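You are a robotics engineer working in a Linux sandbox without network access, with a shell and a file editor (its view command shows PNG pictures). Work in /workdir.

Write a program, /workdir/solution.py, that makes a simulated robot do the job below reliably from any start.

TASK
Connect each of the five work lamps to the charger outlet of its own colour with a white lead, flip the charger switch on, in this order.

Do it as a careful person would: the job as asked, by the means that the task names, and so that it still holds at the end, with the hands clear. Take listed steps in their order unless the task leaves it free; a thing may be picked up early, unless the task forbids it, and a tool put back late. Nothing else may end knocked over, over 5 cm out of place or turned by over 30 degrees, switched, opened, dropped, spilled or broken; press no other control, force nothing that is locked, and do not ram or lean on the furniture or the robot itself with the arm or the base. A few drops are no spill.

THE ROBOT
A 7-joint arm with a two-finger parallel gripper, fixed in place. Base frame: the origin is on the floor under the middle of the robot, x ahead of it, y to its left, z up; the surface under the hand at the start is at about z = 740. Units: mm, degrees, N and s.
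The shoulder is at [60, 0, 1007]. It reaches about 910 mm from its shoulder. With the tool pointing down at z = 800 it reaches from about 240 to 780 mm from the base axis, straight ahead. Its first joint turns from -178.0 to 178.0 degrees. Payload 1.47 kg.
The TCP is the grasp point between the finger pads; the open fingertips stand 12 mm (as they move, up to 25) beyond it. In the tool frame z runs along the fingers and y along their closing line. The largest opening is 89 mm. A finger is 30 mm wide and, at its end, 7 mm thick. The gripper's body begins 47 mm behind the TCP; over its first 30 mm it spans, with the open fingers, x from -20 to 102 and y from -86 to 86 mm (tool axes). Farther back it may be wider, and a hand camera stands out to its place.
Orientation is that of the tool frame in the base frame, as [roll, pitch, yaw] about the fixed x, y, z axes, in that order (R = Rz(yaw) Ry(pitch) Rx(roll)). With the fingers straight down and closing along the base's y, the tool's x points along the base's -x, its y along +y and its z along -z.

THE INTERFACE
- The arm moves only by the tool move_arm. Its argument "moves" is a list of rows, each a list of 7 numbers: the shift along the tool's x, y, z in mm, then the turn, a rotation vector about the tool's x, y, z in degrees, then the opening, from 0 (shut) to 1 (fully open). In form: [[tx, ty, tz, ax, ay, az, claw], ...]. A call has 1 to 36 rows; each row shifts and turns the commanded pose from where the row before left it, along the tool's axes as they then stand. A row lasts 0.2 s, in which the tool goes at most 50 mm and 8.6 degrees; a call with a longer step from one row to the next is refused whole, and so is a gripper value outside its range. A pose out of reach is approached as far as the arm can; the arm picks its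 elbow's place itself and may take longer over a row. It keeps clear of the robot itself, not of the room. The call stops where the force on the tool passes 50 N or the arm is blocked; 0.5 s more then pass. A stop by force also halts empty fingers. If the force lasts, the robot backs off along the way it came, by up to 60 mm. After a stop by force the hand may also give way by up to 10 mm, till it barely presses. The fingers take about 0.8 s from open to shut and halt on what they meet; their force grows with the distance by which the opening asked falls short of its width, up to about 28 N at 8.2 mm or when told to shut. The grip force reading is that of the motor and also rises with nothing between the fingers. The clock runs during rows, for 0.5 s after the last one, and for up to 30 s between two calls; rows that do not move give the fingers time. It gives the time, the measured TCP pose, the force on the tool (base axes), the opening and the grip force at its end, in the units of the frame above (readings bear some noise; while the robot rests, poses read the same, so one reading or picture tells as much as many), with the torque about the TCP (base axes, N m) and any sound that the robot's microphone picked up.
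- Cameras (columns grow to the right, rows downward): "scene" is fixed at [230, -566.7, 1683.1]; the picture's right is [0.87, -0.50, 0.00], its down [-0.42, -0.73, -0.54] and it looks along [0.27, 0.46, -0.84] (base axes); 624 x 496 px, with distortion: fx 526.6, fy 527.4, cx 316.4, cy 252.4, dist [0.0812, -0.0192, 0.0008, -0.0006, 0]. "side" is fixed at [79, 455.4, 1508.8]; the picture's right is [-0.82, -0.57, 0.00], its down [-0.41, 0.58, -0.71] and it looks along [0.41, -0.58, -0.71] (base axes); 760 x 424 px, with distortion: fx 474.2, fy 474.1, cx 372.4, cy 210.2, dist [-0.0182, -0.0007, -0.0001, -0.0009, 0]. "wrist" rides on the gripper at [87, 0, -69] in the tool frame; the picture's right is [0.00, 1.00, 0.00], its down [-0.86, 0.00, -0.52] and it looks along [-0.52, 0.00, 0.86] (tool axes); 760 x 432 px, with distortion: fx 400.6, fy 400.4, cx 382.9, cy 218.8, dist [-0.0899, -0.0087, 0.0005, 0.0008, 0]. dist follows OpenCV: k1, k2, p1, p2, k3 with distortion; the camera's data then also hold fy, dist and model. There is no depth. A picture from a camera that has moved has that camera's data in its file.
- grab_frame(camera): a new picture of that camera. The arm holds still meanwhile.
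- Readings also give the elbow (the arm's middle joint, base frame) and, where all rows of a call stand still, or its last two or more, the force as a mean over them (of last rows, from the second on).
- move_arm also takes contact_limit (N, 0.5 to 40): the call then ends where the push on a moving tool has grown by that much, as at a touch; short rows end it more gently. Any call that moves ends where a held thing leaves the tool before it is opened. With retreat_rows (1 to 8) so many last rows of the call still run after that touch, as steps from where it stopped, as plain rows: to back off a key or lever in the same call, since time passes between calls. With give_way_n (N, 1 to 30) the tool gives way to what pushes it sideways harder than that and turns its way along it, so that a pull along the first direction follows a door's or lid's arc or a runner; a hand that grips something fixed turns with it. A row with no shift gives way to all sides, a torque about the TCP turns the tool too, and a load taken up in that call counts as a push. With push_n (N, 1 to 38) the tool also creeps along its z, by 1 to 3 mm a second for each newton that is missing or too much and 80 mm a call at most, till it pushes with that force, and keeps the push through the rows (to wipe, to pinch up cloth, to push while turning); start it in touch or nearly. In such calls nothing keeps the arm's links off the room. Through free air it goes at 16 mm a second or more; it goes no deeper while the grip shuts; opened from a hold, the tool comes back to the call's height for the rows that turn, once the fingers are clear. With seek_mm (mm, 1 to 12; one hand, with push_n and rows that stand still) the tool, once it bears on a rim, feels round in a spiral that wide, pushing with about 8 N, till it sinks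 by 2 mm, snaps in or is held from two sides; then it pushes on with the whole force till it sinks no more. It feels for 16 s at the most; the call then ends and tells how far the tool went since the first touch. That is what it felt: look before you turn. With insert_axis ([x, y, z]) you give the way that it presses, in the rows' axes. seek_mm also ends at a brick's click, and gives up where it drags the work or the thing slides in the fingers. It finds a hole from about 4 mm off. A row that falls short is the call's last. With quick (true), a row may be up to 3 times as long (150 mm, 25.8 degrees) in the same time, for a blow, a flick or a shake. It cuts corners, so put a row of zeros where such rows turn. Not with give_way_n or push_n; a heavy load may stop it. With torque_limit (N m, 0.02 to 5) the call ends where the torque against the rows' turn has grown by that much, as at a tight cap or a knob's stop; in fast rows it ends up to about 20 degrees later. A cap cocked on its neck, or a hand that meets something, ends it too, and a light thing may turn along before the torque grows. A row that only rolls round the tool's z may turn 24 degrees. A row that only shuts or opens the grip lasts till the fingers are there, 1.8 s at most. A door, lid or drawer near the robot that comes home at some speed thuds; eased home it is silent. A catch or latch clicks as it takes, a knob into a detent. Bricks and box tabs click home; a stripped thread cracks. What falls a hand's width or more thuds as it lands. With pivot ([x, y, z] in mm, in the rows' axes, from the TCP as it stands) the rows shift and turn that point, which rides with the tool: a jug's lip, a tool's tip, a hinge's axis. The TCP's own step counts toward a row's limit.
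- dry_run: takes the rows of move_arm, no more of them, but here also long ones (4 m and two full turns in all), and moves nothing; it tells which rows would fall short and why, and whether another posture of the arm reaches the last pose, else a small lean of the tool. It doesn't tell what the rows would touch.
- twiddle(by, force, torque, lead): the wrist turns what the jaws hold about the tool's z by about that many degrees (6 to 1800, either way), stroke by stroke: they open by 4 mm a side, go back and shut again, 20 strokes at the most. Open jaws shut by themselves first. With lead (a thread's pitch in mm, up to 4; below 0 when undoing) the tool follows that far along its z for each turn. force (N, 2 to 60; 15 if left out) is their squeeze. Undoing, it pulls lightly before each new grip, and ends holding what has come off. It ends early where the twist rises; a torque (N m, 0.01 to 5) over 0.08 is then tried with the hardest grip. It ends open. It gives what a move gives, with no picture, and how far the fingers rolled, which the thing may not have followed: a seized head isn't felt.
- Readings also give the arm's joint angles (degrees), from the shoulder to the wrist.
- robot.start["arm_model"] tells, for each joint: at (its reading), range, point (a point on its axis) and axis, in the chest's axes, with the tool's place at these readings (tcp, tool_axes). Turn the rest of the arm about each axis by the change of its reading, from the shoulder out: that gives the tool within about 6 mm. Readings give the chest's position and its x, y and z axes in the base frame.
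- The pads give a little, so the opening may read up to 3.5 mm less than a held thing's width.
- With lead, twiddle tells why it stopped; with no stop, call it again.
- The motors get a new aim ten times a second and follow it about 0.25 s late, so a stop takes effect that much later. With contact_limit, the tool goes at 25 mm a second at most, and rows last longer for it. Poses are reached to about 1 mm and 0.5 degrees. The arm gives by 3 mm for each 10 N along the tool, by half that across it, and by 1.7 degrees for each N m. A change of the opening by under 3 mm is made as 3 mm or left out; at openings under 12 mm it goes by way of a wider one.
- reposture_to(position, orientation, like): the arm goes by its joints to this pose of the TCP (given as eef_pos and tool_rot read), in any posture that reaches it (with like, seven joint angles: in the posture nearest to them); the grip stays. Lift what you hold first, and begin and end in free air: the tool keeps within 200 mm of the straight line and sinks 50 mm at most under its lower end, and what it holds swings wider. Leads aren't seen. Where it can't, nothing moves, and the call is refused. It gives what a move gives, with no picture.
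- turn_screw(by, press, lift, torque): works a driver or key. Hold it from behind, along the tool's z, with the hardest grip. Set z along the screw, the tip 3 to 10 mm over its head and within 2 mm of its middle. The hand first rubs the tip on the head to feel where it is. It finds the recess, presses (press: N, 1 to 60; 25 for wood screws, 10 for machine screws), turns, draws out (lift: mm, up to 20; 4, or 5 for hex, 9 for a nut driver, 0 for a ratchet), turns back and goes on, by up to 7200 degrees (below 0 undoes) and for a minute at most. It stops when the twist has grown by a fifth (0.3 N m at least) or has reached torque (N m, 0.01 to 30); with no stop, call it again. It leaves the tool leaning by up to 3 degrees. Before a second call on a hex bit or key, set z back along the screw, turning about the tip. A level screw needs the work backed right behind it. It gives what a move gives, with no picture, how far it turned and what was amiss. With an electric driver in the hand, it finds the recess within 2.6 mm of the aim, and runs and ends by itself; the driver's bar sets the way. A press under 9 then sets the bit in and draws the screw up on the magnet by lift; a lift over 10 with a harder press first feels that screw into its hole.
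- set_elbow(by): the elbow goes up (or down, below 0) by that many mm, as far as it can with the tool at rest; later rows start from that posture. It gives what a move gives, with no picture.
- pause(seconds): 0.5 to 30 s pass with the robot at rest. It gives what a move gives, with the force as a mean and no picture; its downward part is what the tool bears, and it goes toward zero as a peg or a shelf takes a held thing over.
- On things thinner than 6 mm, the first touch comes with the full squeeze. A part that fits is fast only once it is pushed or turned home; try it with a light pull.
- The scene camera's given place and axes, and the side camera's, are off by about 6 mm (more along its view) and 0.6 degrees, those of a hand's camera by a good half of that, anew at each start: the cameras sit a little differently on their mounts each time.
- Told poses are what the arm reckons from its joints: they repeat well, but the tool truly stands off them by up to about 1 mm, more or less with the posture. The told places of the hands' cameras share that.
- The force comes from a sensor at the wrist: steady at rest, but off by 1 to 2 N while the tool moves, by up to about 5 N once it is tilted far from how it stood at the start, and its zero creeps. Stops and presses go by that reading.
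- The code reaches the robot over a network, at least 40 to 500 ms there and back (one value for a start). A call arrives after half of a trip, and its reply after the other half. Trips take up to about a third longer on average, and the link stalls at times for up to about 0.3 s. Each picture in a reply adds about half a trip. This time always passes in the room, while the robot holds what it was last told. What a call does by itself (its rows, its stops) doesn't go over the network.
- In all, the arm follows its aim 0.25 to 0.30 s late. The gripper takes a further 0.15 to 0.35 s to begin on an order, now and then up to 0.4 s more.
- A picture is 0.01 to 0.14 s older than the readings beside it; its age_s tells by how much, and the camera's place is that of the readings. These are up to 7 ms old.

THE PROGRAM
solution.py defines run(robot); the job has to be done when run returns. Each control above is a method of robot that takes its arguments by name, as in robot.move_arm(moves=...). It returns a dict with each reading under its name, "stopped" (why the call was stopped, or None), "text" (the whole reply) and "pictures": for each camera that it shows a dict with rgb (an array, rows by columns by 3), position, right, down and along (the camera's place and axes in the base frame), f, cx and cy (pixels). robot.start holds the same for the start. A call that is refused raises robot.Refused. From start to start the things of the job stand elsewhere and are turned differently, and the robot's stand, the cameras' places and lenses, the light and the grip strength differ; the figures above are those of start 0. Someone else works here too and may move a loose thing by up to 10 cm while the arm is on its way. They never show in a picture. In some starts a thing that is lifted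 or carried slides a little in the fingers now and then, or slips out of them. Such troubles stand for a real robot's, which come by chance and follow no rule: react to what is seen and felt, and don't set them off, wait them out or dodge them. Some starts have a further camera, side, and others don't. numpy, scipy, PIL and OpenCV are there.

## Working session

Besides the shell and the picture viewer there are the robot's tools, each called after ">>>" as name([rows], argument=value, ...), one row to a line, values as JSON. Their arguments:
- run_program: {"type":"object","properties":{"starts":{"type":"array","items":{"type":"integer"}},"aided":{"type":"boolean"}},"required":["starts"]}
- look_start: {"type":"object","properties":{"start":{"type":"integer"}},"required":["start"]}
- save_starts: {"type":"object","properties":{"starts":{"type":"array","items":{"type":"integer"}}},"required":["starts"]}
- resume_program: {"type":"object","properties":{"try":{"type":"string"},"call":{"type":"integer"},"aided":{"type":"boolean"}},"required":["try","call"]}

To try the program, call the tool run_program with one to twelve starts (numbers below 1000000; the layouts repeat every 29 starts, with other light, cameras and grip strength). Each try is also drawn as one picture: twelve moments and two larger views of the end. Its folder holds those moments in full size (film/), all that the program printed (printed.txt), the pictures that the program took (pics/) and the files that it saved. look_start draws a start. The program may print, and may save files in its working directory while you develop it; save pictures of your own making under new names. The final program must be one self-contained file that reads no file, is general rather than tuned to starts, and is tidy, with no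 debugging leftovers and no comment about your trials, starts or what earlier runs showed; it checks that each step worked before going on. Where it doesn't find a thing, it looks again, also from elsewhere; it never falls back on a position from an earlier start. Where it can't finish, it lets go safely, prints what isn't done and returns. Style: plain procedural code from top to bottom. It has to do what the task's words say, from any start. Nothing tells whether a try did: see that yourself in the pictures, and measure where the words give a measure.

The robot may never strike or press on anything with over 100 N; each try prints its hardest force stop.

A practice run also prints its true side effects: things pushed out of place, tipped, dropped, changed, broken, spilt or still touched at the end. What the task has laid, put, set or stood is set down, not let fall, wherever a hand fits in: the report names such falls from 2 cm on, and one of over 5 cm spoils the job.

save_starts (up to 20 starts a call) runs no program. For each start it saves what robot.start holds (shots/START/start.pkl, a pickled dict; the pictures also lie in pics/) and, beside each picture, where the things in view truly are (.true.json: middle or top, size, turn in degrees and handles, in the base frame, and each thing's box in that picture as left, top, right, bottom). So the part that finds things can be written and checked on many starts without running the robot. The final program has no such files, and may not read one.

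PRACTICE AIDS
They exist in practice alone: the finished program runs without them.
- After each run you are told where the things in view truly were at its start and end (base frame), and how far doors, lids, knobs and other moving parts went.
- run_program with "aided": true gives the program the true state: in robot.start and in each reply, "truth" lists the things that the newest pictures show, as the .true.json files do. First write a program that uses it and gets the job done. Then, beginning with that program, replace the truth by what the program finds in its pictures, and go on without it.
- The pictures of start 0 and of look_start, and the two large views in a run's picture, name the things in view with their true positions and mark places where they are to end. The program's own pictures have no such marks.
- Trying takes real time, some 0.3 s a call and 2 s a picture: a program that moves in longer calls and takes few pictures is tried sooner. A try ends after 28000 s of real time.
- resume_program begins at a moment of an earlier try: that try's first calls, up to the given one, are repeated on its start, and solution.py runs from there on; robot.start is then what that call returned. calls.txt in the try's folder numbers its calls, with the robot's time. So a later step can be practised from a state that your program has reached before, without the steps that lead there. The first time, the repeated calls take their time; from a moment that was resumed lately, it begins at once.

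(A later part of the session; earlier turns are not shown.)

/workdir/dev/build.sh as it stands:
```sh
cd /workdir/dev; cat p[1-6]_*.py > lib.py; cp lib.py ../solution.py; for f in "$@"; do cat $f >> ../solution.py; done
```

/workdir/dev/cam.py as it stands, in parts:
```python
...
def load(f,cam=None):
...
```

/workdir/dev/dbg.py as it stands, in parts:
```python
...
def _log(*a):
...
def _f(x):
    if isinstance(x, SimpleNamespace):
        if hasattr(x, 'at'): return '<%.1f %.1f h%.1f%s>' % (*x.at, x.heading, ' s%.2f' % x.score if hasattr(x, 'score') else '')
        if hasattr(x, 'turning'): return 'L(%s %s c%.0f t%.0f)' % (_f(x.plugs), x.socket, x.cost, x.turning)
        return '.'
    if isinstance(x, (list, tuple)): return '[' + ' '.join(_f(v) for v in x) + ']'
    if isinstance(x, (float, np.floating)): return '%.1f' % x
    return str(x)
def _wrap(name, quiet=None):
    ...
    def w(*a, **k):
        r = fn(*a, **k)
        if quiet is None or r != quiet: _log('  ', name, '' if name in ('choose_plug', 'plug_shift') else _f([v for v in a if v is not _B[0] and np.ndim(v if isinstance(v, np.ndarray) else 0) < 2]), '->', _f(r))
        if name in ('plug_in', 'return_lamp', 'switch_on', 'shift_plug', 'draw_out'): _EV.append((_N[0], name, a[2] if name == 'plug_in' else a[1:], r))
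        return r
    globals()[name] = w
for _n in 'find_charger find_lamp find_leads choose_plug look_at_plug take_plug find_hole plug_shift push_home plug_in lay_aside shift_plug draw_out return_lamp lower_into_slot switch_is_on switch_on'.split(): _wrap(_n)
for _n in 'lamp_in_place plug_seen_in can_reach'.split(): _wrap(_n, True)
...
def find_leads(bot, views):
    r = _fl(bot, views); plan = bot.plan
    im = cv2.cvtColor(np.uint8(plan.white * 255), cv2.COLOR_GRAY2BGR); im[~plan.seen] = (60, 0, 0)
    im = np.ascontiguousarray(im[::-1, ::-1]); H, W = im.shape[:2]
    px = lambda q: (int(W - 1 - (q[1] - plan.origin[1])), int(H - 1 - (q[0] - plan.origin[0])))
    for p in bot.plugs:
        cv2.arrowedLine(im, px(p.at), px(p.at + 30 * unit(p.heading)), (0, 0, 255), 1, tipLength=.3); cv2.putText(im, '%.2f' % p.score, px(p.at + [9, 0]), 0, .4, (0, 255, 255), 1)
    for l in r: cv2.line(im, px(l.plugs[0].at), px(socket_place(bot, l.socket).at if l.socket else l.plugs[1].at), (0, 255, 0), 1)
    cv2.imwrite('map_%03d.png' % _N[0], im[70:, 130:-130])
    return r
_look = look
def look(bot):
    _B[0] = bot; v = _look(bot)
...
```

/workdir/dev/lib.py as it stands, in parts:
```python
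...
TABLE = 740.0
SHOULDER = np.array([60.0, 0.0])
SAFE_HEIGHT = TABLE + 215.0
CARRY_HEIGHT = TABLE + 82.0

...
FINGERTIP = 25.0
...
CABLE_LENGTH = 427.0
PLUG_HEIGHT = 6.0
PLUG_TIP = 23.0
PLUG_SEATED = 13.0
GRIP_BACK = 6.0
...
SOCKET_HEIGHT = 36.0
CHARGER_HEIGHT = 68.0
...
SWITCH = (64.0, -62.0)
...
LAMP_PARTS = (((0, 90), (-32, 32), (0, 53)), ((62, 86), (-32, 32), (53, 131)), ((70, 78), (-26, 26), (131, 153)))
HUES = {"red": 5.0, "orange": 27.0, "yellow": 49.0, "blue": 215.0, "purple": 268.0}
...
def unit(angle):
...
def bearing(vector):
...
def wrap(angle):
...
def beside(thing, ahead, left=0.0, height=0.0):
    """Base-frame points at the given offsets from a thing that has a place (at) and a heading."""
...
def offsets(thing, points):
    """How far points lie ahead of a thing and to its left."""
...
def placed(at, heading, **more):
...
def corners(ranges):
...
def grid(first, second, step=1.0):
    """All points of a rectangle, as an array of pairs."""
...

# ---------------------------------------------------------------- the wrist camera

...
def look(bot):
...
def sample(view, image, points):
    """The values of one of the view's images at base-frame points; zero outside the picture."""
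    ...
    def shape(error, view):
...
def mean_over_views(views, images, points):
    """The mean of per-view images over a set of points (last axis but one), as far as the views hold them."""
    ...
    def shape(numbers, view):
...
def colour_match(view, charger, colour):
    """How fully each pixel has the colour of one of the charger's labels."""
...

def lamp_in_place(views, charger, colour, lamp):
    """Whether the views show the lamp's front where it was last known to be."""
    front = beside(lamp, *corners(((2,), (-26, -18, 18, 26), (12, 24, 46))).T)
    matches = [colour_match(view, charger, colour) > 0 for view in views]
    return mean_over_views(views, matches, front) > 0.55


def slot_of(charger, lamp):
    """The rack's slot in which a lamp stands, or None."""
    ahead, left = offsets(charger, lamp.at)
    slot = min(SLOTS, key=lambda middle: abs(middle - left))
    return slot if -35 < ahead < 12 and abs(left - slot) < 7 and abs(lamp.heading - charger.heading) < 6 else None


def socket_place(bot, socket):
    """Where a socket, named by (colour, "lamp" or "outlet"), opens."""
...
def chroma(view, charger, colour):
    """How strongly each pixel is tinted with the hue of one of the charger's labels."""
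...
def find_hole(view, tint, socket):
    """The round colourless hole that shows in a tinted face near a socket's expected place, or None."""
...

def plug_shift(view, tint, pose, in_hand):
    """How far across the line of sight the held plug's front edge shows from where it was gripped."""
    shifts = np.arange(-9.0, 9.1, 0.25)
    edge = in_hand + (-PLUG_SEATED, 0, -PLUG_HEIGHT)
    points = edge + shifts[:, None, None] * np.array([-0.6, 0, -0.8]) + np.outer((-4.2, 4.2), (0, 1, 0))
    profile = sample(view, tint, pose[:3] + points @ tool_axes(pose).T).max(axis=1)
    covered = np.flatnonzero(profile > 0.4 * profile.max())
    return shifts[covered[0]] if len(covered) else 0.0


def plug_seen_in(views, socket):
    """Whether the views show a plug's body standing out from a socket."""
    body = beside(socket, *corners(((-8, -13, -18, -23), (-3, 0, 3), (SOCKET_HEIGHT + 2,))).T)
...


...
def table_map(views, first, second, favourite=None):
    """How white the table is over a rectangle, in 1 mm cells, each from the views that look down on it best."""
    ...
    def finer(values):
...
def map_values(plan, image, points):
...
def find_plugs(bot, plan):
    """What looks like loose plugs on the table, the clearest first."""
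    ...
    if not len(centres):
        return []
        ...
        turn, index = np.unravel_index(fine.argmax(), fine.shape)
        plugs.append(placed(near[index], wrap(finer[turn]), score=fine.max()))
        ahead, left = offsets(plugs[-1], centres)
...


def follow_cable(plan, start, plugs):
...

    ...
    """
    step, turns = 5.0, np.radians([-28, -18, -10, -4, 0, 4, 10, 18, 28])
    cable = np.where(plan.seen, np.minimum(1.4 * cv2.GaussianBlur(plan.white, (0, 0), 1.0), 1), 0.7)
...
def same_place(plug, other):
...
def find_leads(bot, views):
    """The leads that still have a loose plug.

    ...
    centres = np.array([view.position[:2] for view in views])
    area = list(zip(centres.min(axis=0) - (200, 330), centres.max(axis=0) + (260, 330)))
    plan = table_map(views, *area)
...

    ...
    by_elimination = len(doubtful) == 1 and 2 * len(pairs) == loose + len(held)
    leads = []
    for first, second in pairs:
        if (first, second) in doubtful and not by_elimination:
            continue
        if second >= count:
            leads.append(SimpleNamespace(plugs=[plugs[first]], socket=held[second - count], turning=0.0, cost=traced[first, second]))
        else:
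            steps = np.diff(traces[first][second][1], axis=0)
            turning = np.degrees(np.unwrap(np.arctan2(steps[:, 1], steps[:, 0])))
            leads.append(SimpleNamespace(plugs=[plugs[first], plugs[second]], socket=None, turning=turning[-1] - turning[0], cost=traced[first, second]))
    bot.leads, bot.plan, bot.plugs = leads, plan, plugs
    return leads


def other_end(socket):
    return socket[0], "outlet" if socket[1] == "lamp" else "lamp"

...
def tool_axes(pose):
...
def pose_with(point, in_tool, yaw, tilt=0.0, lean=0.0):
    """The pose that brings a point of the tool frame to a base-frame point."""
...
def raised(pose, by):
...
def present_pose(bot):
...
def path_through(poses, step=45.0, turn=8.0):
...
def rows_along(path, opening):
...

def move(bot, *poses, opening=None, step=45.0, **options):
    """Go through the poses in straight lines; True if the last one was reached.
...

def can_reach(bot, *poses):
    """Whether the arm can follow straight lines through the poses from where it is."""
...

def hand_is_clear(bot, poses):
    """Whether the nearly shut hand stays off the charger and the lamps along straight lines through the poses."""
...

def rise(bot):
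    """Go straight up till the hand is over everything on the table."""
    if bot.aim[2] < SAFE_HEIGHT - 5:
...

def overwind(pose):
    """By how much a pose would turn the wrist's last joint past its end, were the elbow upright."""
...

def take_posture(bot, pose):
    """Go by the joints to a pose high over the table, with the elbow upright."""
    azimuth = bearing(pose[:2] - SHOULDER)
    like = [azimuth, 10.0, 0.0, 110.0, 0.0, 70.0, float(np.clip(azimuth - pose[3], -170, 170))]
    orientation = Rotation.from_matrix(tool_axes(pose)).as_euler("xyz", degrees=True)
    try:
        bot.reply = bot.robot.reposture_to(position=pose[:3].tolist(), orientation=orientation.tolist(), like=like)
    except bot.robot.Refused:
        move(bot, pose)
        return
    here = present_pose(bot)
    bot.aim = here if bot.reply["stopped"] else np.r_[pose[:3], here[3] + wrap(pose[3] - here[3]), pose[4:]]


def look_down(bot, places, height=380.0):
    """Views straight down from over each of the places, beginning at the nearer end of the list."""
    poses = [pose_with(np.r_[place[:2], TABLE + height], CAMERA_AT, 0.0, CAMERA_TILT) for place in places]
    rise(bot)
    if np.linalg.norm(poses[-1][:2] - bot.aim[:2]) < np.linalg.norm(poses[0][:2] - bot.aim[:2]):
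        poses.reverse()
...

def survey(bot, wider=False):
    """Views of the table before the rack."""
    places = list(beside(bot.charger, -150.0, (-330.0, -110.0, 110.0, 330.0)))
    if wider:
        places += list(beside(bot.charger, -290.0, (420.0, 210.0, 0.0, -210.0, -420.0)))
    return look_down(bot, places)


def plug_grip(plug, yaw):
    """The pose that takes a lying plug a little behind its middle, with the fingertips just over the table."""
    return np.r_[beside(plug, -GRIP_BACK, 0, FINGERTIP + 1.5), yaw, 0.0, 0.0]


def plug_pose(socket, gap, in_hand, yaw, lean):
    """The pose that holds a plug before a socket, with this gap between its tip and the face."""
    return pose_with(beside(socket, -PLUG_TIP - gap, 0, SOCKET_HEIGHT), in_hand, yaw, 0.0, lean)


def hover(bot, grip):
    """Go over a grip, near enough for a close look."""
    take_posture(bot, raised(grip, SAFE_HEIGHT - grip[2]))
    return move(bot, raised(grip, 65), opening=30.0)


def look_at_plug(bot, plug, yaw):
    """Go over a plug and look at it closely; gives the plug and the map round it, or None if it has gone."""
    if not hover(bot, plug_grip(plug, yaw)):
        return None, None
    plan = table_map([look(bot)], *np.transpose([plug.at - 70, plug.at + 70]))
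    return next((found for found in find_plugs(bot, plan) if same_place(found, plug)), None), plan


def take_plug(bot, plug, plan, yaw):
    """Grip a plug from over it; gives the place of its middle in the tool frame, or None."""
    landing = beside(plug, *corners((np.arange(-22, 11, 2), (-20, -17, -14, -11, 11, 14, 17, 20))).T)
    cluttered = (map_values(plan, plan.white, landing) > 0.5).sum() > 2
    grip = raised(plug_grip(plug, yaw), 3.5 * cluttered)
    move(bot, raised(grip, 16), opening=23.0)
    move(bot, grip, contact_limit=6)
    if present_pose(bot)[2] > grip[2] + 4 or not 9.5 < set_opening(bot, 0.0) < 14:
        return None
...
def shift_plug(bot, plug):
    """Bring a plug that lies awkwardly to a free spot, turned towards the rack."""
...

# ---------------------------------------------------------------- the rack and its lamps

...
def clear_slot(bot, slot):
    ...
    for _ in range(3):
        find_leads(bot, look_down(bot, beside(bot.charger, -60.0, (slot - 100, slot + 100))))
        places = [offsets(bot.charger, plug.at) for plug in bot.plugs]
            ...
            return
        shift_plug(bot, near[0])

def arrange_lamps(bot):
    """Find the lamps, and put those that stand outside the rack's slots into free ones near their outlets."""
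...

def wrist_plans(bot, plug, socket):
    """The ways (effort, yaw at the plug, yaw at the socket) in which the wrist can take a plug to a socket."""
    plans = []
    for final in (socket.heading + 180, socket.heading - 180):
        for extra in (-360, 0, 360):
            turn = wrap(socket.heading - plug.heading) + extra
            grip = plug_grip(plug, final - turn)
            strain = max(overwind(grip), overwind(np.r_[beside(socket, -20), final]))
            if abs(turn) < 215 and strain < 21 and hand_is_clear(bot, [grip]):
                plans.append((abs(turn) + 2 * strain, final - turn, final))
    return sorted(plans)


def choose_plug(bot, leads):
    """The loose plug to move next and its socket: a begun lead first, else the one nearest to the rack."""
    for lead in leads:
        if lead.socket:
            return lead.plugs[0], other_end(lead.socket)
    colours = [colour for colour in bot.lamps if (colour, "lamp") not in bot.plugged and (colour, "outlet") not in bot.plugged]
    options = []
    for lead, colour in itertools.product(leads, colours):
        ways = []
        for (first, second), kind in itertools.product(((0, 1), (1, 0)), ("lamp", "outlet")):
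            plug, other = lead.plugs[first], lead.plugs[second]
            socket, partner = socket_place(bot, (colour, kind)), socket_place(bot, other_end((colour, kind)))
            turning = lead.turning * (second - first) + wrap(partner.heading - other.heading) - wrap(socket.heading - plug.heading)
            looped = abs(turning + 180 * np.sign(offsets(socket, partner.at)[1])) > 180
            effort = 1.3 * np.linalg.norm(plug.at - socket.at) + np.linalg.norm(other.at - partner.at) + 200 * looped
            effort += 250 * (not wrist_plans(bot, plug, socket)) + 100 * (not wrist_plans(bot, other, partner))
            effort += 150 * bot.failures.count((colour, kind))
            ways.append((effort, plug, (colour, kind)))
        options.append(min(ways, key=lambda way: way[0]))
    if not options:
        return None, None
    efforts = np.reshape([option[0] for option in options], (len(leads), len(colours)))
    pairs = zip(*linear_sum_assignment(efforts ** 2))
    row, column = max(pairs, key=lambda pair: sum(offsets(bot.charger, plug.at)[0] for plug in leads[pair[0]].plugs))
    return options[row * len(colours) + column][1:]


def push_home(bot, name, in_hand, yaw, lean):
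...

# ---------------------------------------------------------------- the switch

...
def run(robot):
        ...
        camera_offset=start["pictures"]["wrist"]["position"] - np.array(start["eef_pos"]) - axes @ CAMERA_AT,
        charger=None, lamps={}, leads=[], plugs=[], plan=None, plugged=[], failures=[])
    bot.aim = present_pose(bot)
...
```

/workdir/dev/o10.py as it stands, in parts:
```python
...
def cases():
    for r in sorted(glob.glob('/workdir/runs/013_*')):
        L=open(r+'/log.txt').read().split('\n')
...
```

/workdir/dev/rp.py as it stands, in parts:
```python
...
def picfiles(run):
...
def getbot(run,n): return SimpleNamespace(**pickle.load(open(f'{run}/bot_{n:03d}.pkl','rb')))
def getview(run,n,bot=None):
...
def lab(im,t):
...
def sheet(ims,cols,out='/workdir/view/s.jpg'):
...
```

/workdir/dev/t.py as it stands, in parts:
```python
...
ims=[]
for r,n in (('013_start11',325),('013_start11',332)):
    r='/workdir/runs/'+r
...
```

```bash
cd /workdir/dev; mkdir -p old; cp p?_*.py old/; python - <<'E'
import re
def sub(f,a,b,cnt=1):
    s=open(f).read(); assert a in s,(f,a[:60]); open(f,'w').write(s.replace(a,b,cnt))
def between(f,a,b,new):
    s=open(f).read(); i=s.index(a); j=s.index(b,i) if b else len(s); open(f,'w').write(s[:i]+new+s[j:])

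sub('p1_head.py','CARRY_HEIGHT = TABLE + 82.0','CARRY_HEIGHT = TABLE + 73.0')
sub('p1_head.py','''PLUG_HEIGHT = 6.0''','''CABLE_STEP = 5.0
CABLE_OPENING = 15.0
PLUG_OPENING = 22.0
PLUG_HEIGHT = 6.0''')

sub('p2_camera.py','''# ---------------------------------------------------------------- the wrist camera''','''def distance_to(points, line):
    """How far points lie from a line through the given corners."""
    dense = np.vstack([np.linspace(start, end, 30) for start, end in zip(line, line[1:])])
    return np.linalg.norm(np.asarray(points)[:, None] - dense[:, :2], axis=2).min(axis=1)


# ---------------------------------------------------------------- the wrist camera''')

between('p3_rack.py','def lamp_in_place','def slot_of','''def lamp_in_place(views, charger, colour, lamp):
    """Whether the views show the lamp's front where it was last known to be, and the table free before it."""
    front = beside(lamp, *corners(((2,), (-26, -18, 18, 26), (12, 24, 46))).T)
    before = beside(lamp, *corners(((-11,), (-26, -18, 18, 26), (0,))).T)
    matches = [colour_match(view, charger, colour) > 0 for view in views]
    return mean_over_views(views, matches, front) > 0.6 and mean_over_views(views, matches, before) < 0.4


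''')
between('p3_rack.py','def plug_shift','def plug_seen_in','''def measure_held_plug(view, tint, pose, tip):
    """Where the held plug's tip is in the tool frame, and by how much it points down.

    Seen slantwise from behind, a plug that dips looks shorter from the end of its sleeve to its front edge.
    """
    across, towards_camera = np.array([[-0.7, 0, -0.71], [0.71, 0, -0.7]])
    middle = tip + (PLUG_TIP, 0, 0)
    strip = grid((-32, 22), (-5, 5), 0.25)
    points = pose[:3] + (middle + strip[..., :1] * across + strip[..., 1:] * (0, 1, 0)) @ tool_axes(pose).T
    marks, rise_of = strip[:, 0, 0], np.repeat([1 / 8, -1 / 8], 8)
    widths = np.clip(np.clip((sample(view, view.white, points) - 0.3) / 0.4, 0, 1).sum(axis=1) / 4, 4.2, 7.6)
    tinted = sample(view, tint, points[:, [4, -5]]).max(axis=1)
    widening = np.convolve(widths, rise_of, "same") * (marks > -29) * (marks < -6)
    colouring = np.convolve(tinted, rise_of, "same") * (marks > 0)
    if colouring.max() <= 0.3 * tinted.max():
        return tip, 0.0
    front = marks[colouring.argmax()]
    length = front - marks[widening.argmax()] if widening.max() > 1.5 else 31.4
    pitch = 54.5 - np.degrees(np.arcsin(min(length / 38.6, 1.0)))
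    pitch = pitch if abs(pitch) > 4 else 0.0
    shift = front + 2.65 - unit(45 - pitch) @ (PLUG_HEIGHT, PLUG_SEATED)
    middle = middle + (shift - np.clip(shift, -0.7, 0.7)) * across + 0.22 * abs(pitch) * towards_camera
    return middle + PLUG_TIP * plug_axis(pitch), pitch


def plug_axis(pitch):
    return np.array([-np.cos(np.radians(pitch)), 0.0, np.sin(np.radians(pitch))])


''')

sub('p4_leads.py','plugs.append(placed(near[index], wrap(finer[turn]), score=fine.max()))','plugs.append(placed(near[index], wrap(finer[turn]), score=fine.max(), cable=None, anchor=None))')
sub('p4_leads.py','step, turns = 5.0, np.radians','step, turns = CABLE_STEP, np.radians')
sub('p4_leads.py','centres.max(axis=0) + (260, 330)','centres.max(axis=0) + (190, 330)')
between('p4_leads.py','''    leads = []
    for first, second in pairs:''','    bot.leads, bot.plan','''    leads = []
    for first, second in pairs:
        if (first, second) in doubtful and not by_elimination:
            continue
        ends = [plugs[end] for end in (first, second) if end < count]
        cable = traces[second][first][1][::-1]
        if second < count and traces[first][second][0] < traces[second][first][0]:
            cable = traces[first][second][1]
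        if (first, second) not in doubtful:
            for plug, way in zip(ends, (cable, cable[::-1])):
                plug.cable = way
        socket = held[second - count] if second >= count else None
        ends[0].anchor = socket and socket_place(bot, socket).at
        turning = np.degrees(np.unwrap(np.arctan2(*np.diff(cable, axis=0).T[::-1])))
        leads.append(SimpleNamespace(plugs=ends, socket=socket, turning=turning[-1] - turning[0], cost=traced[first, second]))
''')
sub('p4_leads.py','''def other_end(socket):''','''def find_again(bot, plan, plug):
    """The plug as a closer map shows it, or None if it isn't there."""
    return next((found for found in find_plugs(bot, plan) if same_place(found, plug)), None)


def plug_is_free(plan, plug):
    """Whether no cable or other plug lies where the fingers would come down and shut on a plug."""
    ahead, left = grid((-26, 18), (-21, 21)).reshape(-1, 2).T
    inner = np.interp(ahead, (-23, -16, 15, 18), (6.5, 10.5, 10.5, 7.0))
    zone = (np.abs(left) > inner) & (np.abs(left) < np.where(ahead > 11, 13, 22))
    return (map_values(plan, plan.white, beside(plug, ahead[zone], left[zone])) > 0.45).sum() < 4


def free_cable(plan, place):
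    """The cable's middle near a place if the fingers have room on both its sides there, else None."""
    trials = [placed(beside(place, 0, left), place.heading + turn) for left in np.arange(-7, 7.1) for turn in range(-12, 13, 4)]
    hold = max(trials, key=lambda trial: map_values(plan, plan.white, beside(trial, np.arange(-16, 17), np.c_[[-1, 1]])).mean())
    middle, *sides = (map_values(plan, plan.white, beside(hold, *grid((-17, 17), span).reshape(-1, 2).T))
                      for span in ((0, 0), (6, 17), (-17, -6)))
    return hold if middle.mean() > 0.6 and (np.array(sides) > 0.45).sum() < 3 else None


def other_end(socket):''')

between('p5_motion.py','def move(bot','def can_reach','''def keep_reply(bot, reply, aim):
    """Note a reply and the commanded pose; True if the call ran to its end.

    Rows count from the commanded pose. It differs from the measured one only under load.
    """
    bot.reply = reply
    here = present_pose(bot)
    whole = not reply["stopped"] and "out of reach" not in reply["text"]
    astray = (np.abs(here - aim) > (2, 2, 2, 1, 1, 1)).any() and np.linalg.norm(reply["force"]) < 2
    bot.aim = aim if whole and not astray else here
    return whole


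def move(bot, *poses, opening=None, step=45.0, **options):
    """Go through the poses in straight lines; True if the last one was reached."""
    if opening is not None:
        bot.opening = opening
    path = path_through([bot.aim, *poses, poses[-1]], step)
    for first in range(0, len(path) - 1, 36):
        part = path[first:first + 37]
        if not keep_reply(bot, bot.robot.move_arm(moves=rows_along(part, bot.opening), **options), part[-1]):
            return False
    return True


def set_opening(bot, opening):
    """Open or shut the fingers where they are; gives the opening that they reached."""
    move(bot, bot.aim, opening=opening)
    return bot.reply["width"]


''')
between('p5_motion.py','def hand_is_clear','def overwind','''def hand_is_clear(bot, poses, opening):
    """Whether the hand stays off the charger, the lamps and the seated plugs along straight lines through the poses."""
    fingers = [(16, opening / 2 + wide, depth) for wide, depth in ((7, 24), (12, 6), (17, -12), (24, -24), (33, -33))]
    layers = [((-thick, thick), wide, depth) for thick, wide, depth in fingers] + [((-20, 104), 58, -47), ((-40, 104), 58, -77)]
    hand = np.vstack([corners((np.linspace(*span, 12), np.linspace(-wide, wide, 12), (depth,))) for span, wide, depth in layers])
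    points = np.vstack([pose[:3] + hand @ tool_axes(pose).T for pose in path_through(list(poses), 15.0, 15.0)])
    points = points[points[:, 2] < TABLE + 160]
    knob = ((SWITCH[0] - 8, SWITCH[0] + 8), (SWITCH[1] - 22, SWITCH[1] + 8), (0, 88))
    things = [(bot.charger, (((0, 105), (-122, 122), (0, CHARGER_HEIGHT)), knob))]
    things += [(lamp, LAMP_PARTS) for lamp in bot.lamps.values()]
    things += [(socket_place(bot, socket), (((-36, 0), (-6, 6), (0, SOCKET_HEIGHT + 6)),)) for socket in bot.plugged]
    for thing, parts in things:
        local = np.c_[np.transpose(offsets(thing, points)), points[:, 2] - TABLE]
        for part in np.array(parts, float):
            if ((local > part[:, 0] - 3) & (local < part[:, 1] + 3)).all(axis=1).any():
                return False
    return True


def rise(bot):
    """Go straight up till the hand is over everything on the table."""
    for _ in range(3):
        if bot.aim[2] < SAFE_HEIGHT - 25:
            move(bot, raised(bot.aim, SAFE_HEIGHT - bot.aim[2]))


''')
between('p5_motion.py','def take_posture','def look_down','''def take_posture(bot, pose):
    """Go by the joints to a pose high over the table, with the elbow upright."""
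    rise(bot)
    azimuth = bearing(pose[:2] - SHOULDER)
    like = [azimuth, 10.0, 0.0, 110.0, 0.0, 70.0, float(np.clip(azimuth - pose[3], -170, 170))]
    orientation = Rotation.from_matrix(tool_axes(pose)).as_euler("xyz", degrees=True)
    try:
        reply = bot.robot.reposture_to(position=pose[:3].tolist(), orientation=orientation.tolist(), like=like)
    except bot.robot.Refused:
        move(bot, pose)
        return
    keep_reply(bot, reply, pose)
    bot.aim = bot.aim + (0, 0, 0, 360 * round((present_pose(bot)[3] - bot.aim[3]) / 360), 0, 0)


''')
sub('p5_motion.py','''    rise(bot)
    if np.linalg.norm(poses[-1]''','''    if np.linalg.norm(poses[-1]''')

between('p6_job.py','def survey','# ---------------------------------------------------------------- the rack and its lamps','''def survey(bot, wider=False):
    """Views of the table before the rack, in two rows."""
    lefts = np.array((-400.0, -110.0, 180.0, 470.0) if wider else (-230.0, 40.0, 310.0))
    places = np.vstack([beside(bot.charger, -110.0, lefts), beside(bot.charger, -280.0, lefts[::-1])])
    if offsets(bot.charger, bot.aim)[1] > 40:
        places = np.roll(places[::-1], len(lefts), axis=0)
    return look_down(bot, places, 430.0 if wider else 380.0)


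def map_round(views, point):
    return table_map(views, *np.transpose([point - 80, point + 80]))


def look_over(bot, point):
    """The map round a point from straight over it, where hanging cables too show at their true places."""
    return map_round(look_down(bot, [point], 310.0), point)


def plug_grip(plug, yaw):
    """The pose that takes a lying plug a little behind its middle, with the fingertips just over the table."""
    return np.r_[beside(plug, -GRIP_BACK, 0, FINGERTIP + 1.5), yaw, 0.0, 0.0]


def cable_grips(bot, hold):
    """The poses in which the hand can take a cable that lies at a place."""
    grips = [np.r_[beside(hold, 0, 0, FINGERTIP + 0.6), wrap(hold.heading + side), 0.0, 0.0] for side in (0, 180)]
    grips = [grip for grip in grips if not overwind(grip) and hand_is_clear(bot, [grip], CABLE_OPENING)]
    return sorted(grips, key=lambda grip: abs(grip[3])) if 230 < np.linalg.norm(hold.at - SHOULDER) < 710 else []


def hover(bot, grip):
    """Go over a grip, near enough for a close look."""
    take_posture(bot, raised(grip, SAFE_HEIGHT - grip[2]))
    return move(bot, raised(grip, 65), opening=30.0)


def take(bot, grip, opening):
    """Come down to a grip from over it and shut the fingers; gives their opening, or 0 if they landed on something."""
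    move(bot, raised(grip, 45), opening=opening)
    landed = move(bot, grip, contact_limit=4) and present_pose(bot)[2] < grip[2] + 1.5
    return set_opening(bot, 0.0) if landed else 0.0


def holds_plug(bot):
    return bot.reply["width"] > 8


def let_go(bot):
    """Open the fingers a little and draw them off, up to the safe height."""
    set_opening(bot, max(bot.opening, PLUG_OPENING if holds_plug(bot) else CABLE_OPENING))
    axes = tool_axes(bot.aim)
    back, clear = (bot.aim + np.r_[axes @ (3, 0, depth), 0, 0, 0] for depth in (-6, -40))
    move(bot, back, clear, raised(clear, SAFE_HEIGHT - clear[2]))


def free_places(bot, plug, hold, trail):
    """Where to draw a hold on a lead so that its plug, trailing by so much, comes to lie free; the best first."""
    others = np.float32(bot.plan.white + ~bot.plan.seen)
    own = np.vstack([beside(plug, PLUG_TIP)[:2], plug.cable[:int(trail / CABLE_STEP) + 8]]) - bot.plan.origin
    cv2.polylines(others, [np.int32(own[:, ::-1])], False, 0, 16)
    pulls = grid((-250, 250), (-250, 250), 20.0).reshape(-1, 2)
    ends, lengths = hold.at + pulls, np.linalg.norm(pulls, axis=1)
    span = np.linalg.norm(plug.at - ends, axis=1) + 1e-6
    rests = ends + (plug.at - ends) * np.minimum(trail / span, 1)[:, None]
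    crossed = map_values(bot.plan, others, np.linspace(hold.at + 0 * pulls, ends, 150)).mean(axis=0) * lengths / 4
    ahead, left = offsets(bot.charger, rests)
    costs = 30 * map_values(bot.plan, ndimage.uniform_filter(others, 70), rests) + 0.7 * crossed + lengths / 150
    costs += np.maximum(ahead + 115, 0) / 25 + np.maximum(trail + 50 - span, 0) / 10
    costs += (1 + pulls @ unit(hold.heading) / lengths) ** 2 * (trail > PLUG_TIP)
    for points in (ends, rests):
        costs += np.maximum(np.abs(np.linalg.norm(points - SHOULDER, axis=1) - 490) - 190, 0) / 5
        costs += np.maximum(np.abs(offsets(bot.charger, points)[1] - 40) - 370, 0) / 10
    if plug.anchor is not None:
        costs += np.maximum(np.linalg.norm(ends - plug.anchor, axis=1) + trail + 30 - CABLE_LENGTH, 0) / 10
    return ends[np.argsort(costs)[:60]]


def set_down(bot, height):
    """Lower what the hand holds where it is, and let go."""
    if bot.reply["width"] > 0.8:
        move(bot, np.r_[bot.aim[:2], height, bot.aim[3:]], contact_limit=4)
    let_go(bot)


def find_hold(bot, plug, plan, seen_from):
    """The free stretch of a plug's cable nearest to it, with its distance along the lead and the grips on it."""
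    for index in range(4, min(len(plug.cable) - 3, 58), 2):
        place = placed(plug.cable[index], bearing(plug.cable[index - 3] - plug.cable[index + 3]))
        if not cable_grips(bot, place):
            continue
        if plan is None or np.linalg.norm(place.at - seen_from) > 50:
            seen_from = plug.cable[min(index + 6, len(plug.cable) - 1)]
            plan = look_over(bot, seen_from)
        hold = free_cable(plan, place)
        if hold and cable_grips(bot, hold):
            return hold, PLUG_TIP + CABLE_STEP * index
    return None, None


def draw_out(bot, plug, plan=None):
    """Draw a plug that the fingers can't get at to a free spot, by its cable."""
    hold, trail = find_hold(bot, plug, plan, plug.at)
    if hold is None:
        return
    for end, grip in itertools.product(free_places(bot, plug, hold, trail), cable_grips(bot, hold)):
        azimuth = bearing(end - SHOULDER)
        yaw = np.clip(grip[3] + np.clip(wrap(bearing(plug.at - end) - hold.heading), -90, 90), azimuth - 170, azimuth + 170)
        way = [raised(grip, 14), np.r_[end, grip[2] + 14, yaw, 0.0, 0.0]]
        if hand_is_clear(bot, way, CABLE_OPENING):
            if hover(bot, grip) and take(bot, grip, CABLE_OPENING) > 0.8:
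                move(bot, *way, contact_limit=5, step=15.0)
            set_down(bot, grip[2] + 3)
            return


''')
sub('p6_job.py','''        find_leads(bot, look_down(bot, beside(bot.charger, -60.0, (slot - 100, slot + 100))))''','''        find_leads(bot, survey(bot))''')
sub('p6_job.py','        shift_plug(bot, near[0])','        draw_out(bot, near[0])')
between('p6_job.py','def wrist_plans','# ---------------------------------------------------------------- the switch','''def wrist_plans(bot, plug, socket):
    """The ways (effort, yaw at the plug, yaw at the socket) in which the wrist can take a plug to a socket."""
    plans = []
    if 220 < np.linalg.norm(plug.at - SHOULDER) < 715 and hand_is_clear(bot, [plug_grip(plug, plug.heading + 180)], PLUG_OPENING):
        for final, extra in itertools.product((socket.heading + 180, socket.heading - 180), (-360, 0, 360)):
            turn = wrap(socket.heading - plug.heading) + extra
            strain = max(overwind(plug_grip(plug, final - turn)), overwind(np.r_[beside(socket, -20), final]))
            if abs(turn) < 215 and strain < 21:
                plans.append((abs(turn) + 2 * strain, final - turn, final))
    return sorted(plans)


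def cover(plugs, line):
    """About how many of the plugs a cable along a line would cover."""
    return np.exp(-(distance_to([plug.at for plug in plugs], line) / 35) ** 2).sum()


def connected_course(sockets):
    """Roughly where a connected lead lies: straight out from both sockets, then in a V."""
    middle = placed((sockets[0].at + sockets[1].at) / 2, sockets[0].heading)
    depth = 75 + np.sqrt(max((CABLE_LENGTH / 2 - 40) ** 2 - np.sum((sockets[0].at - middle.at) ** 2), 0))
    return [*beside(sockets[0], (0, -75)), beside(middle, -depth), *beside(sockets[1], (-75, 0))]


def best_start(bot, lead, colour, leads):
    """How a lead is best begun for a colour: its plug and socket, the effort, and the harm to each of the leads."""
    ways = []
    for (first, second), kind in itertools.product(((0, 1), (1, 0)), ("lamp", "outlet")):
        plugs = lead.plugs[first], lead.plugs[second]
        sockets = socket_place(bot, (colour, kind)), socket_place(bot, other_end((colour, kind)))
        trips = [[beside(plug, 0), *beside(socket, (-75, 0))] for plug, socket in zip(plugs, sockets)]
        turns = [wrap(socket.heading - plug.heading) for plug, socket in zip(plugs, sockets)]
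        lengths = [np.linalg.norm(plug.at - socket.at) for plug, socket in zip(plugs, sockets)]
        awkward = [not (plug_is_free(bot.plan, plug) and wrist_plans(bot, plug, socket)) for plug, socket in zip(plugs, sockets)]
        turning = lead.turning * (second - first) + turns[1] - turns[0]
        looped = abs(turning + 180 * np.sign(offsets(sockets[0], sockets[1].at)[1])) > 180
        effort = ((1.3 * lengths[0] + lengths[1]) / 500) ** 2 + 0.8 * looped + 1.2 * awkward[0] + 0.4 * awkward[1]
        effort += cover(plugs[1:], trips[0]) + 0.3 * bot.setbacks.count((colour, kind))
        harms = [cover(other.plugs, connected_course(sockets)) + 0.5 * sum(cover(other.plugs, trip) for trip in trips) for other in leads]
        ways.append(SimpleNamespace(plug=plugs[0], socket=(colour, kind), effort=effort, harms=harms))
    return min(ways, key=lambda way: way.effort)


def choose_plug(bot, leads):
    """The loose plug to move next and its socket.

    A begun lead comes first. Else leads get their colours and their order so that cables stay off loose plugs.
    """
    for lead in leads:
        if lead.socket:
            return lead.plugs[0], other_end(lead.socket)
    colours = [colour for colour in bot.lamps if (colour, "lamp") not in bot.plugged and (colour, "outlet") not in bot.plugged]
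    starts = [[best_start(bot, lead, colour, leads) for colour in colours] for lead in leads]
    count = min(len(leads), len(colours))
    if not count:
        return None, None

    def cost(scheme):
        order = scheme[0]
        return sum(starts[lead][colour].effort + sum(starts[lead][colour].harms[later] for later in order[index + 1:])
                   for index, (lead, colour) in enumerate(zip(*scheme)))

    schemes = itertools.product(itertools.permutations(range(len(leads)), count), itertools.permutations(range(len(colours)), count))
    order, chosen = min(schemes, key=cost)
    start = starts[order[0]][chosen[0]]
    return start.plug, start.socket


def plug_pose(socket, gap, tip, yaw, lean, tilt=0.0):
    """The pose that holds a plug before a socket, with this gap between its tip and the face."""
    return pose_with(beside(socket, -gap, 0, SOCKET_HEIGHT), tip, yaw, tilt, lean)


def carry_way(bot, start, end):
    """Poses from one place to another at carrying height, backing off from the rack where the turning hand needs it."""
    start, end = (np.r_[pose[:2], CARRY_HEIGHT, pose[3:]] for pose in (start, end))
    for room in (0.0, 70.0, 100.0, 130.0):
        way = [start]
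        for pose in (start, end):
            excess = max(offsets(bot.charger, pose)[0] + room, 0.0)
            way.append(pose - np.r_[excess * unit(bot.charger.heading), 0, 0, 0, 0])
        if hand_is_clear(bot, way + [end], 12.0):
            break
    return way + [end]


def push_home(bot, name, tip, yaw, lean):
    """From before a socket, aim at its hole and push the held plug in; True if it snapped home."""
    socket = socket_place(bot, name)
    for gap, side in ((17, 0), (28, 0), (20, 5), (20, -5)):
        guess = placed(beside(socket, 0, side), socket.heading)
        if not move(bot, plug_pose(guess, gap, tip, yaw, lean), contact_limit=7) or not holds_plug(bot):
            return False
        view = look(bot)
        tint = chroma(view, bot.charger, name[0])
        hole = find_hole(view, tint, guess)
        if hole:
            break
    else:
        return False
    tip, pitch = measure_held_plug(view, tint, present_pose(bot), tip)
    tilt = -np.clip(pitch, -6, 30)
    backed = placed(beside(hole, -offsets(bot.charger, hole.at)[0]), hole.heading)
    move(bot, plug_pose(hole, 8, tip, yaw, lean, tilt), plug_pose(hole, 2, tip, yaw, lean, tilt), step=10.0)
    move(bot, plug_pose(backed, -22, tip, yaw, lean, tilt), contact_limit=22, step=4.0)
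    for force in (20, 32):
        if "snap" not in bot.reply["text"] and holds_plug(bot):
            bot.reply = bot.robot.move_arm(moves=[[0] * 7] * 5, push_n=force, seek_mm=5, insert_axis=plug_axis(pitch).tolist())
            bot.aim = present_pose(bot)
    if "snap" in bot.reply["text"]:
        return True
    move(bot, bot.aim - np.r_[30 * unit(hole.heading), 0, 0, 0, 0], step=10.0)
    return False


def plug_in(bot, plug, name):
    """Take a plug to the named socket; True if it went home. If not, it's left lying better for a new grip."""
    socket = socket_place(bot, name)
    plan = look_over(bot, plug.at)
    found = find_again(bot, plan, plug)
    if found is None and bot.setbacks[-1:] != [name]:
        return False
    plans = wrist_plans(bot, found, socket) if found and plug_is_free(plan, found) else []
    if not plans:
        draw_out(bot, plug, plan)
        return False

    _, yaw, final = plans[0]
    close = hover(bot, plug_grip(found, yaw)) and find_again(bot, map_round([look(bot)], found.at), found)
    if not close:
        if bot.setbacks[-1:] == [name]:
            draw_out(bot, plug)
        return False
    grip = plug_grip(close, yaw + wrap(close.heading - found.heading))
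    tip = np.array([-GRIP_BACK - PLUG_TIP, 0.0, grip[2] - TABLE - PLUG_HEIGHT])
    for lean in -np.sign(socket.at[1]) * np.array([0.0, 8.0, 15.0, 22.0, 28.0]):
        before, beyond = (plug_pose(socket, gap, tip, final, lean) for gap in (50, -24))
        if can_reach(bot, grip, *carry_way(bot, grip, before), before, beyond):
            break
    else:
        draw_out(bot, plug)
        return False

    width = take(bot, grip, PLUG_OPENING)
    if not 9.5 < width < 18:
        let_go(bot)
        if width or bot.setbacks[-1:] == [name]:
            draw_out(bot, plug)
        return False
    pose = present_pose(bot)
    tip = (beside(close, PLUG_TIP, 0, max(width / 2, PLUG_HEIGHT)) - pose[:3]) @ tool_axes(pose) * (1, 0, 1)
    before, near = (plug_pose(socket, gap, tip, final, lean) for gap in (50, 35))
    if move(bot, *carry_way(bot, grip, before), near, contact_limit=7, step=25.0) and push_home(bot, name, tip, final, lean):
        let_go(bot)
        return True
    if holds_plug(bot):
        spot = free_places(bot, plug, placed(bot.aim, bot.aim[3] + 180), GRIP_BACK)[0]
        move(bot, *carry_way(bot, bot.aim, np.r_[spot, CARRY_HEIGHT, bot.aim[3], 0.0, 0.0]), contact_limit=7, step=25.0)
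    set_down(bot, grip[2])
    return False


def connect_lamps(bot):
    """Move plug after plug, looking anew before each, till every lamp is joined to its outlet."""
    snapped, blind = [], 0
    while len(bot.setbacks) < 24 and blind < 5:
        views = survey(bot, wider=blind > 0)
        in_place = [lamp_in_place(views, bot.charger, colour, lamp) for colour, lamp in bot.lamps.items()]
        if sum(in_place) < len(HUES) or blind == 2:
            arrange_lamps(bot)
            views = survey(bot, wider=blind > 0)
        bot.plugged = [socket for socket in snapped if socket[0] in bot.lamps and plug_seen_in(views, socket_place(bot, socket))]
        if len(bot.plugged) == 2 * len(HUES):
            return
        plug, socket = choose_plug(bot, find_leads(bot, views))
        blind = blind + 1 if plug is None else 0
        if plug is not None and plug_in(bot, plug, socket):
            snapped = [other for other in snapped if other != socket] + [socket]
        elif plug is not None:
            bot.setbacks.append(socket)
        elif blind > 1 and bot.plugs:
            draw_out(bot, bot.plugs[blind % len(bot.plugs)])


''')
sub('p6_job.py','plugged=[], failures=[])','plugged=[], setbacks=[])')

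s=open('dbg.py').read()
s=s.replace("'find_charger find_lamp find_leads choose_plug look_at_plug take_plug find_hole plug_shift push_home plug_in lay_aside shift_plug draw_out return_lamp lower_into_slot switch_is_on switch_on'","'find_charger find_lamp find_leads find_again find_hold take find_hole measure_held_plug push_home plug_in draw_out return_lamp lower_into_slot switch_is_on switch_on'")
s=s.replace("('choose_plug', 'plug_shift')","('can_reach', 'measure_held_plug', 'take', 'find_hold', 'find_leads')")
s=s.replace("_look = look\n","""_pf = plug_is_free
def plug_is_free(plan, plug):
    r = _pf(plan, plug)
    if plan is not _B[0].plan: _log('   plug_is_free', r)
    return r
_look = look
""")
s=s.replace("    for l in r: cv2.line","    for l in r: cv2.polylines(im, [np.int32([px(q) for q in l.plugs[0].cable])], False, (255, 128, 0), 1)\n    for l in r: cv2.line").replace("im[70:, 130:-130]","im[50:, 130:-130]")
open('dbg.py','w').write(s)
E
bash build.sh dbg.py; cd ..; python -c "import solution"; rm -f log.txt; grep -n "failures\|shift_plug\|lay_aside\|in_hand" dev/lib.py
```

```text
(no output)
```

```bash
cd /workdir/dev; sed -i 's/    if bot.reply\["width"\] > 0.8:/    if bot.opening == 0 and bot.reply["width"] > 0.8:/' p6_job.py; bash build.sh dbg.py; cat > o12.py <<'E'
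from rp import *
import time, lib
ims=[]
for r,n in (('013_start1',66),('013_start3',43),('013_start4',66),('013_start11',85),('013_start11',303),('013_start15',159),('013_start23',161),('013_start11',666),('013_start15',191)):
    r='/workdir/runs/'+r
    pf=sorted(picfiles(r)); ns=[k for k in pf if k<=n][-4:]
    b=getbot(r,n); b.setbacks=[]; vs=[getview(r,k,b) for k in ns]
    t=time.time(); L=find_leads(b,vs); t1=time.time(); ch=choose_plug(b,L); t2=time.time()
    print(r[-7:],n,'%.1f %.1f'%(t1-t,t2-t1),ch[0].at,ch[1],[lamp_in_place(vs,b.charger,c,l) for c,l in b.lamps.items()].count(True))
    plan=b.plan
    im = cv2.cvtColor(np.uint8(plan.white * 255), cv2.COLOR_GRAY2BGR); im[~plan.seen] = (60, 0, 0)
    im = np.ascontiguousarray(im[::-1, ::-1]); H, W = im.shape[:2]
    px = lambda q: (int(W - 1 - (q[1] - plan.origin[1])), int(H - 1 - (q[0] - plan.origin[0])))
    lib.look_over=lambda bot,p: plan
    for l in L:
        for p in l.plugs:
            free=plug_is_free(plan,p); cl=hand_is_clear(b,[plug_grip(p,p.heading+180)],22)
            cv2.circle(im,px(p.at),4,(0,255,0) if free and cl else (0,0,255) if cl else (255,0,255),-1)
            if not (free and cl):
                h,tr=find_hold(b,p,plan,p.at)
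                if h:
                    e=free_places(b,p,h,tr)[0]
                    cv2.arrowedLine(im,px(h.at),px(e),(0,200,255),1,tipLength=.1);cv2.putText(im,'%d'%tr,px(h.at),0,.4,(0,255,255))
    cv2.circle(im,px(ch[0].at),14,(255,255,0),1)
    ims.append(lab(cv2.resize(im[30:,220:-230],None,fx=.75,fy=.75),r[-7:]))
sheet(ims,3)
E
python o12.py
```

```text
_start1 66 2.4 0.4 [ 612.61 -287.45] ('orange', 'lamp') 5
_start3 43 3.4 0.0 [645.69  47.38] ('blue', 'lamp') 5
_start4 66 2.1 0.4 [ 583.02 -137.14] ('purple', 'outlet') 5
start11 85 2.9 0.0 [ 600.06 -249.56] ('purple', 'outlet') 5
start11 303 1.3 0.0 [519.07 137.12] ('blue', 'outlet') 5
start15 159 1.5 0.1 [ 524.15 -242.44] ('orange', 'lamp') 5
start23 161 1.9 0.0 [594.55  65.92] ('red', 'outlet') 5
start11 666 0.9 0.0 [ 425.77 -260.79] ('orange', 'lamp') 5
start15 191 2.0 0.1 [ 466.34 -258.37] ('orange', 'outlet') 4
```

View /workdir/view/s.jpg

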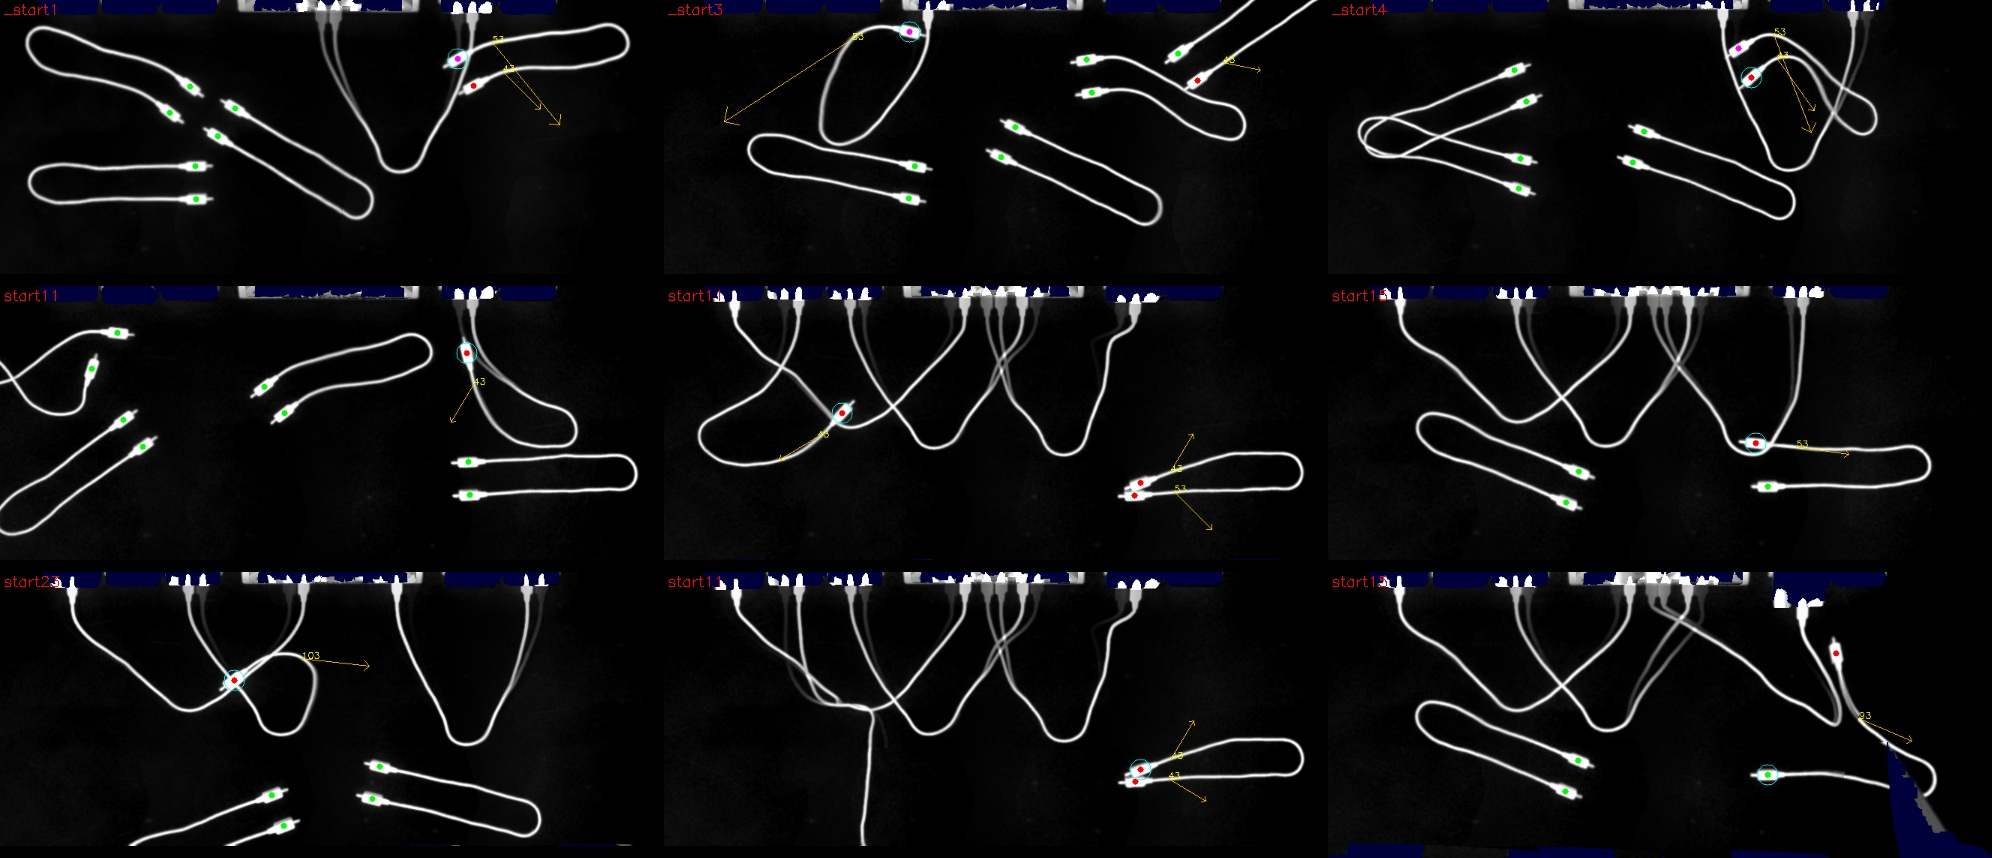

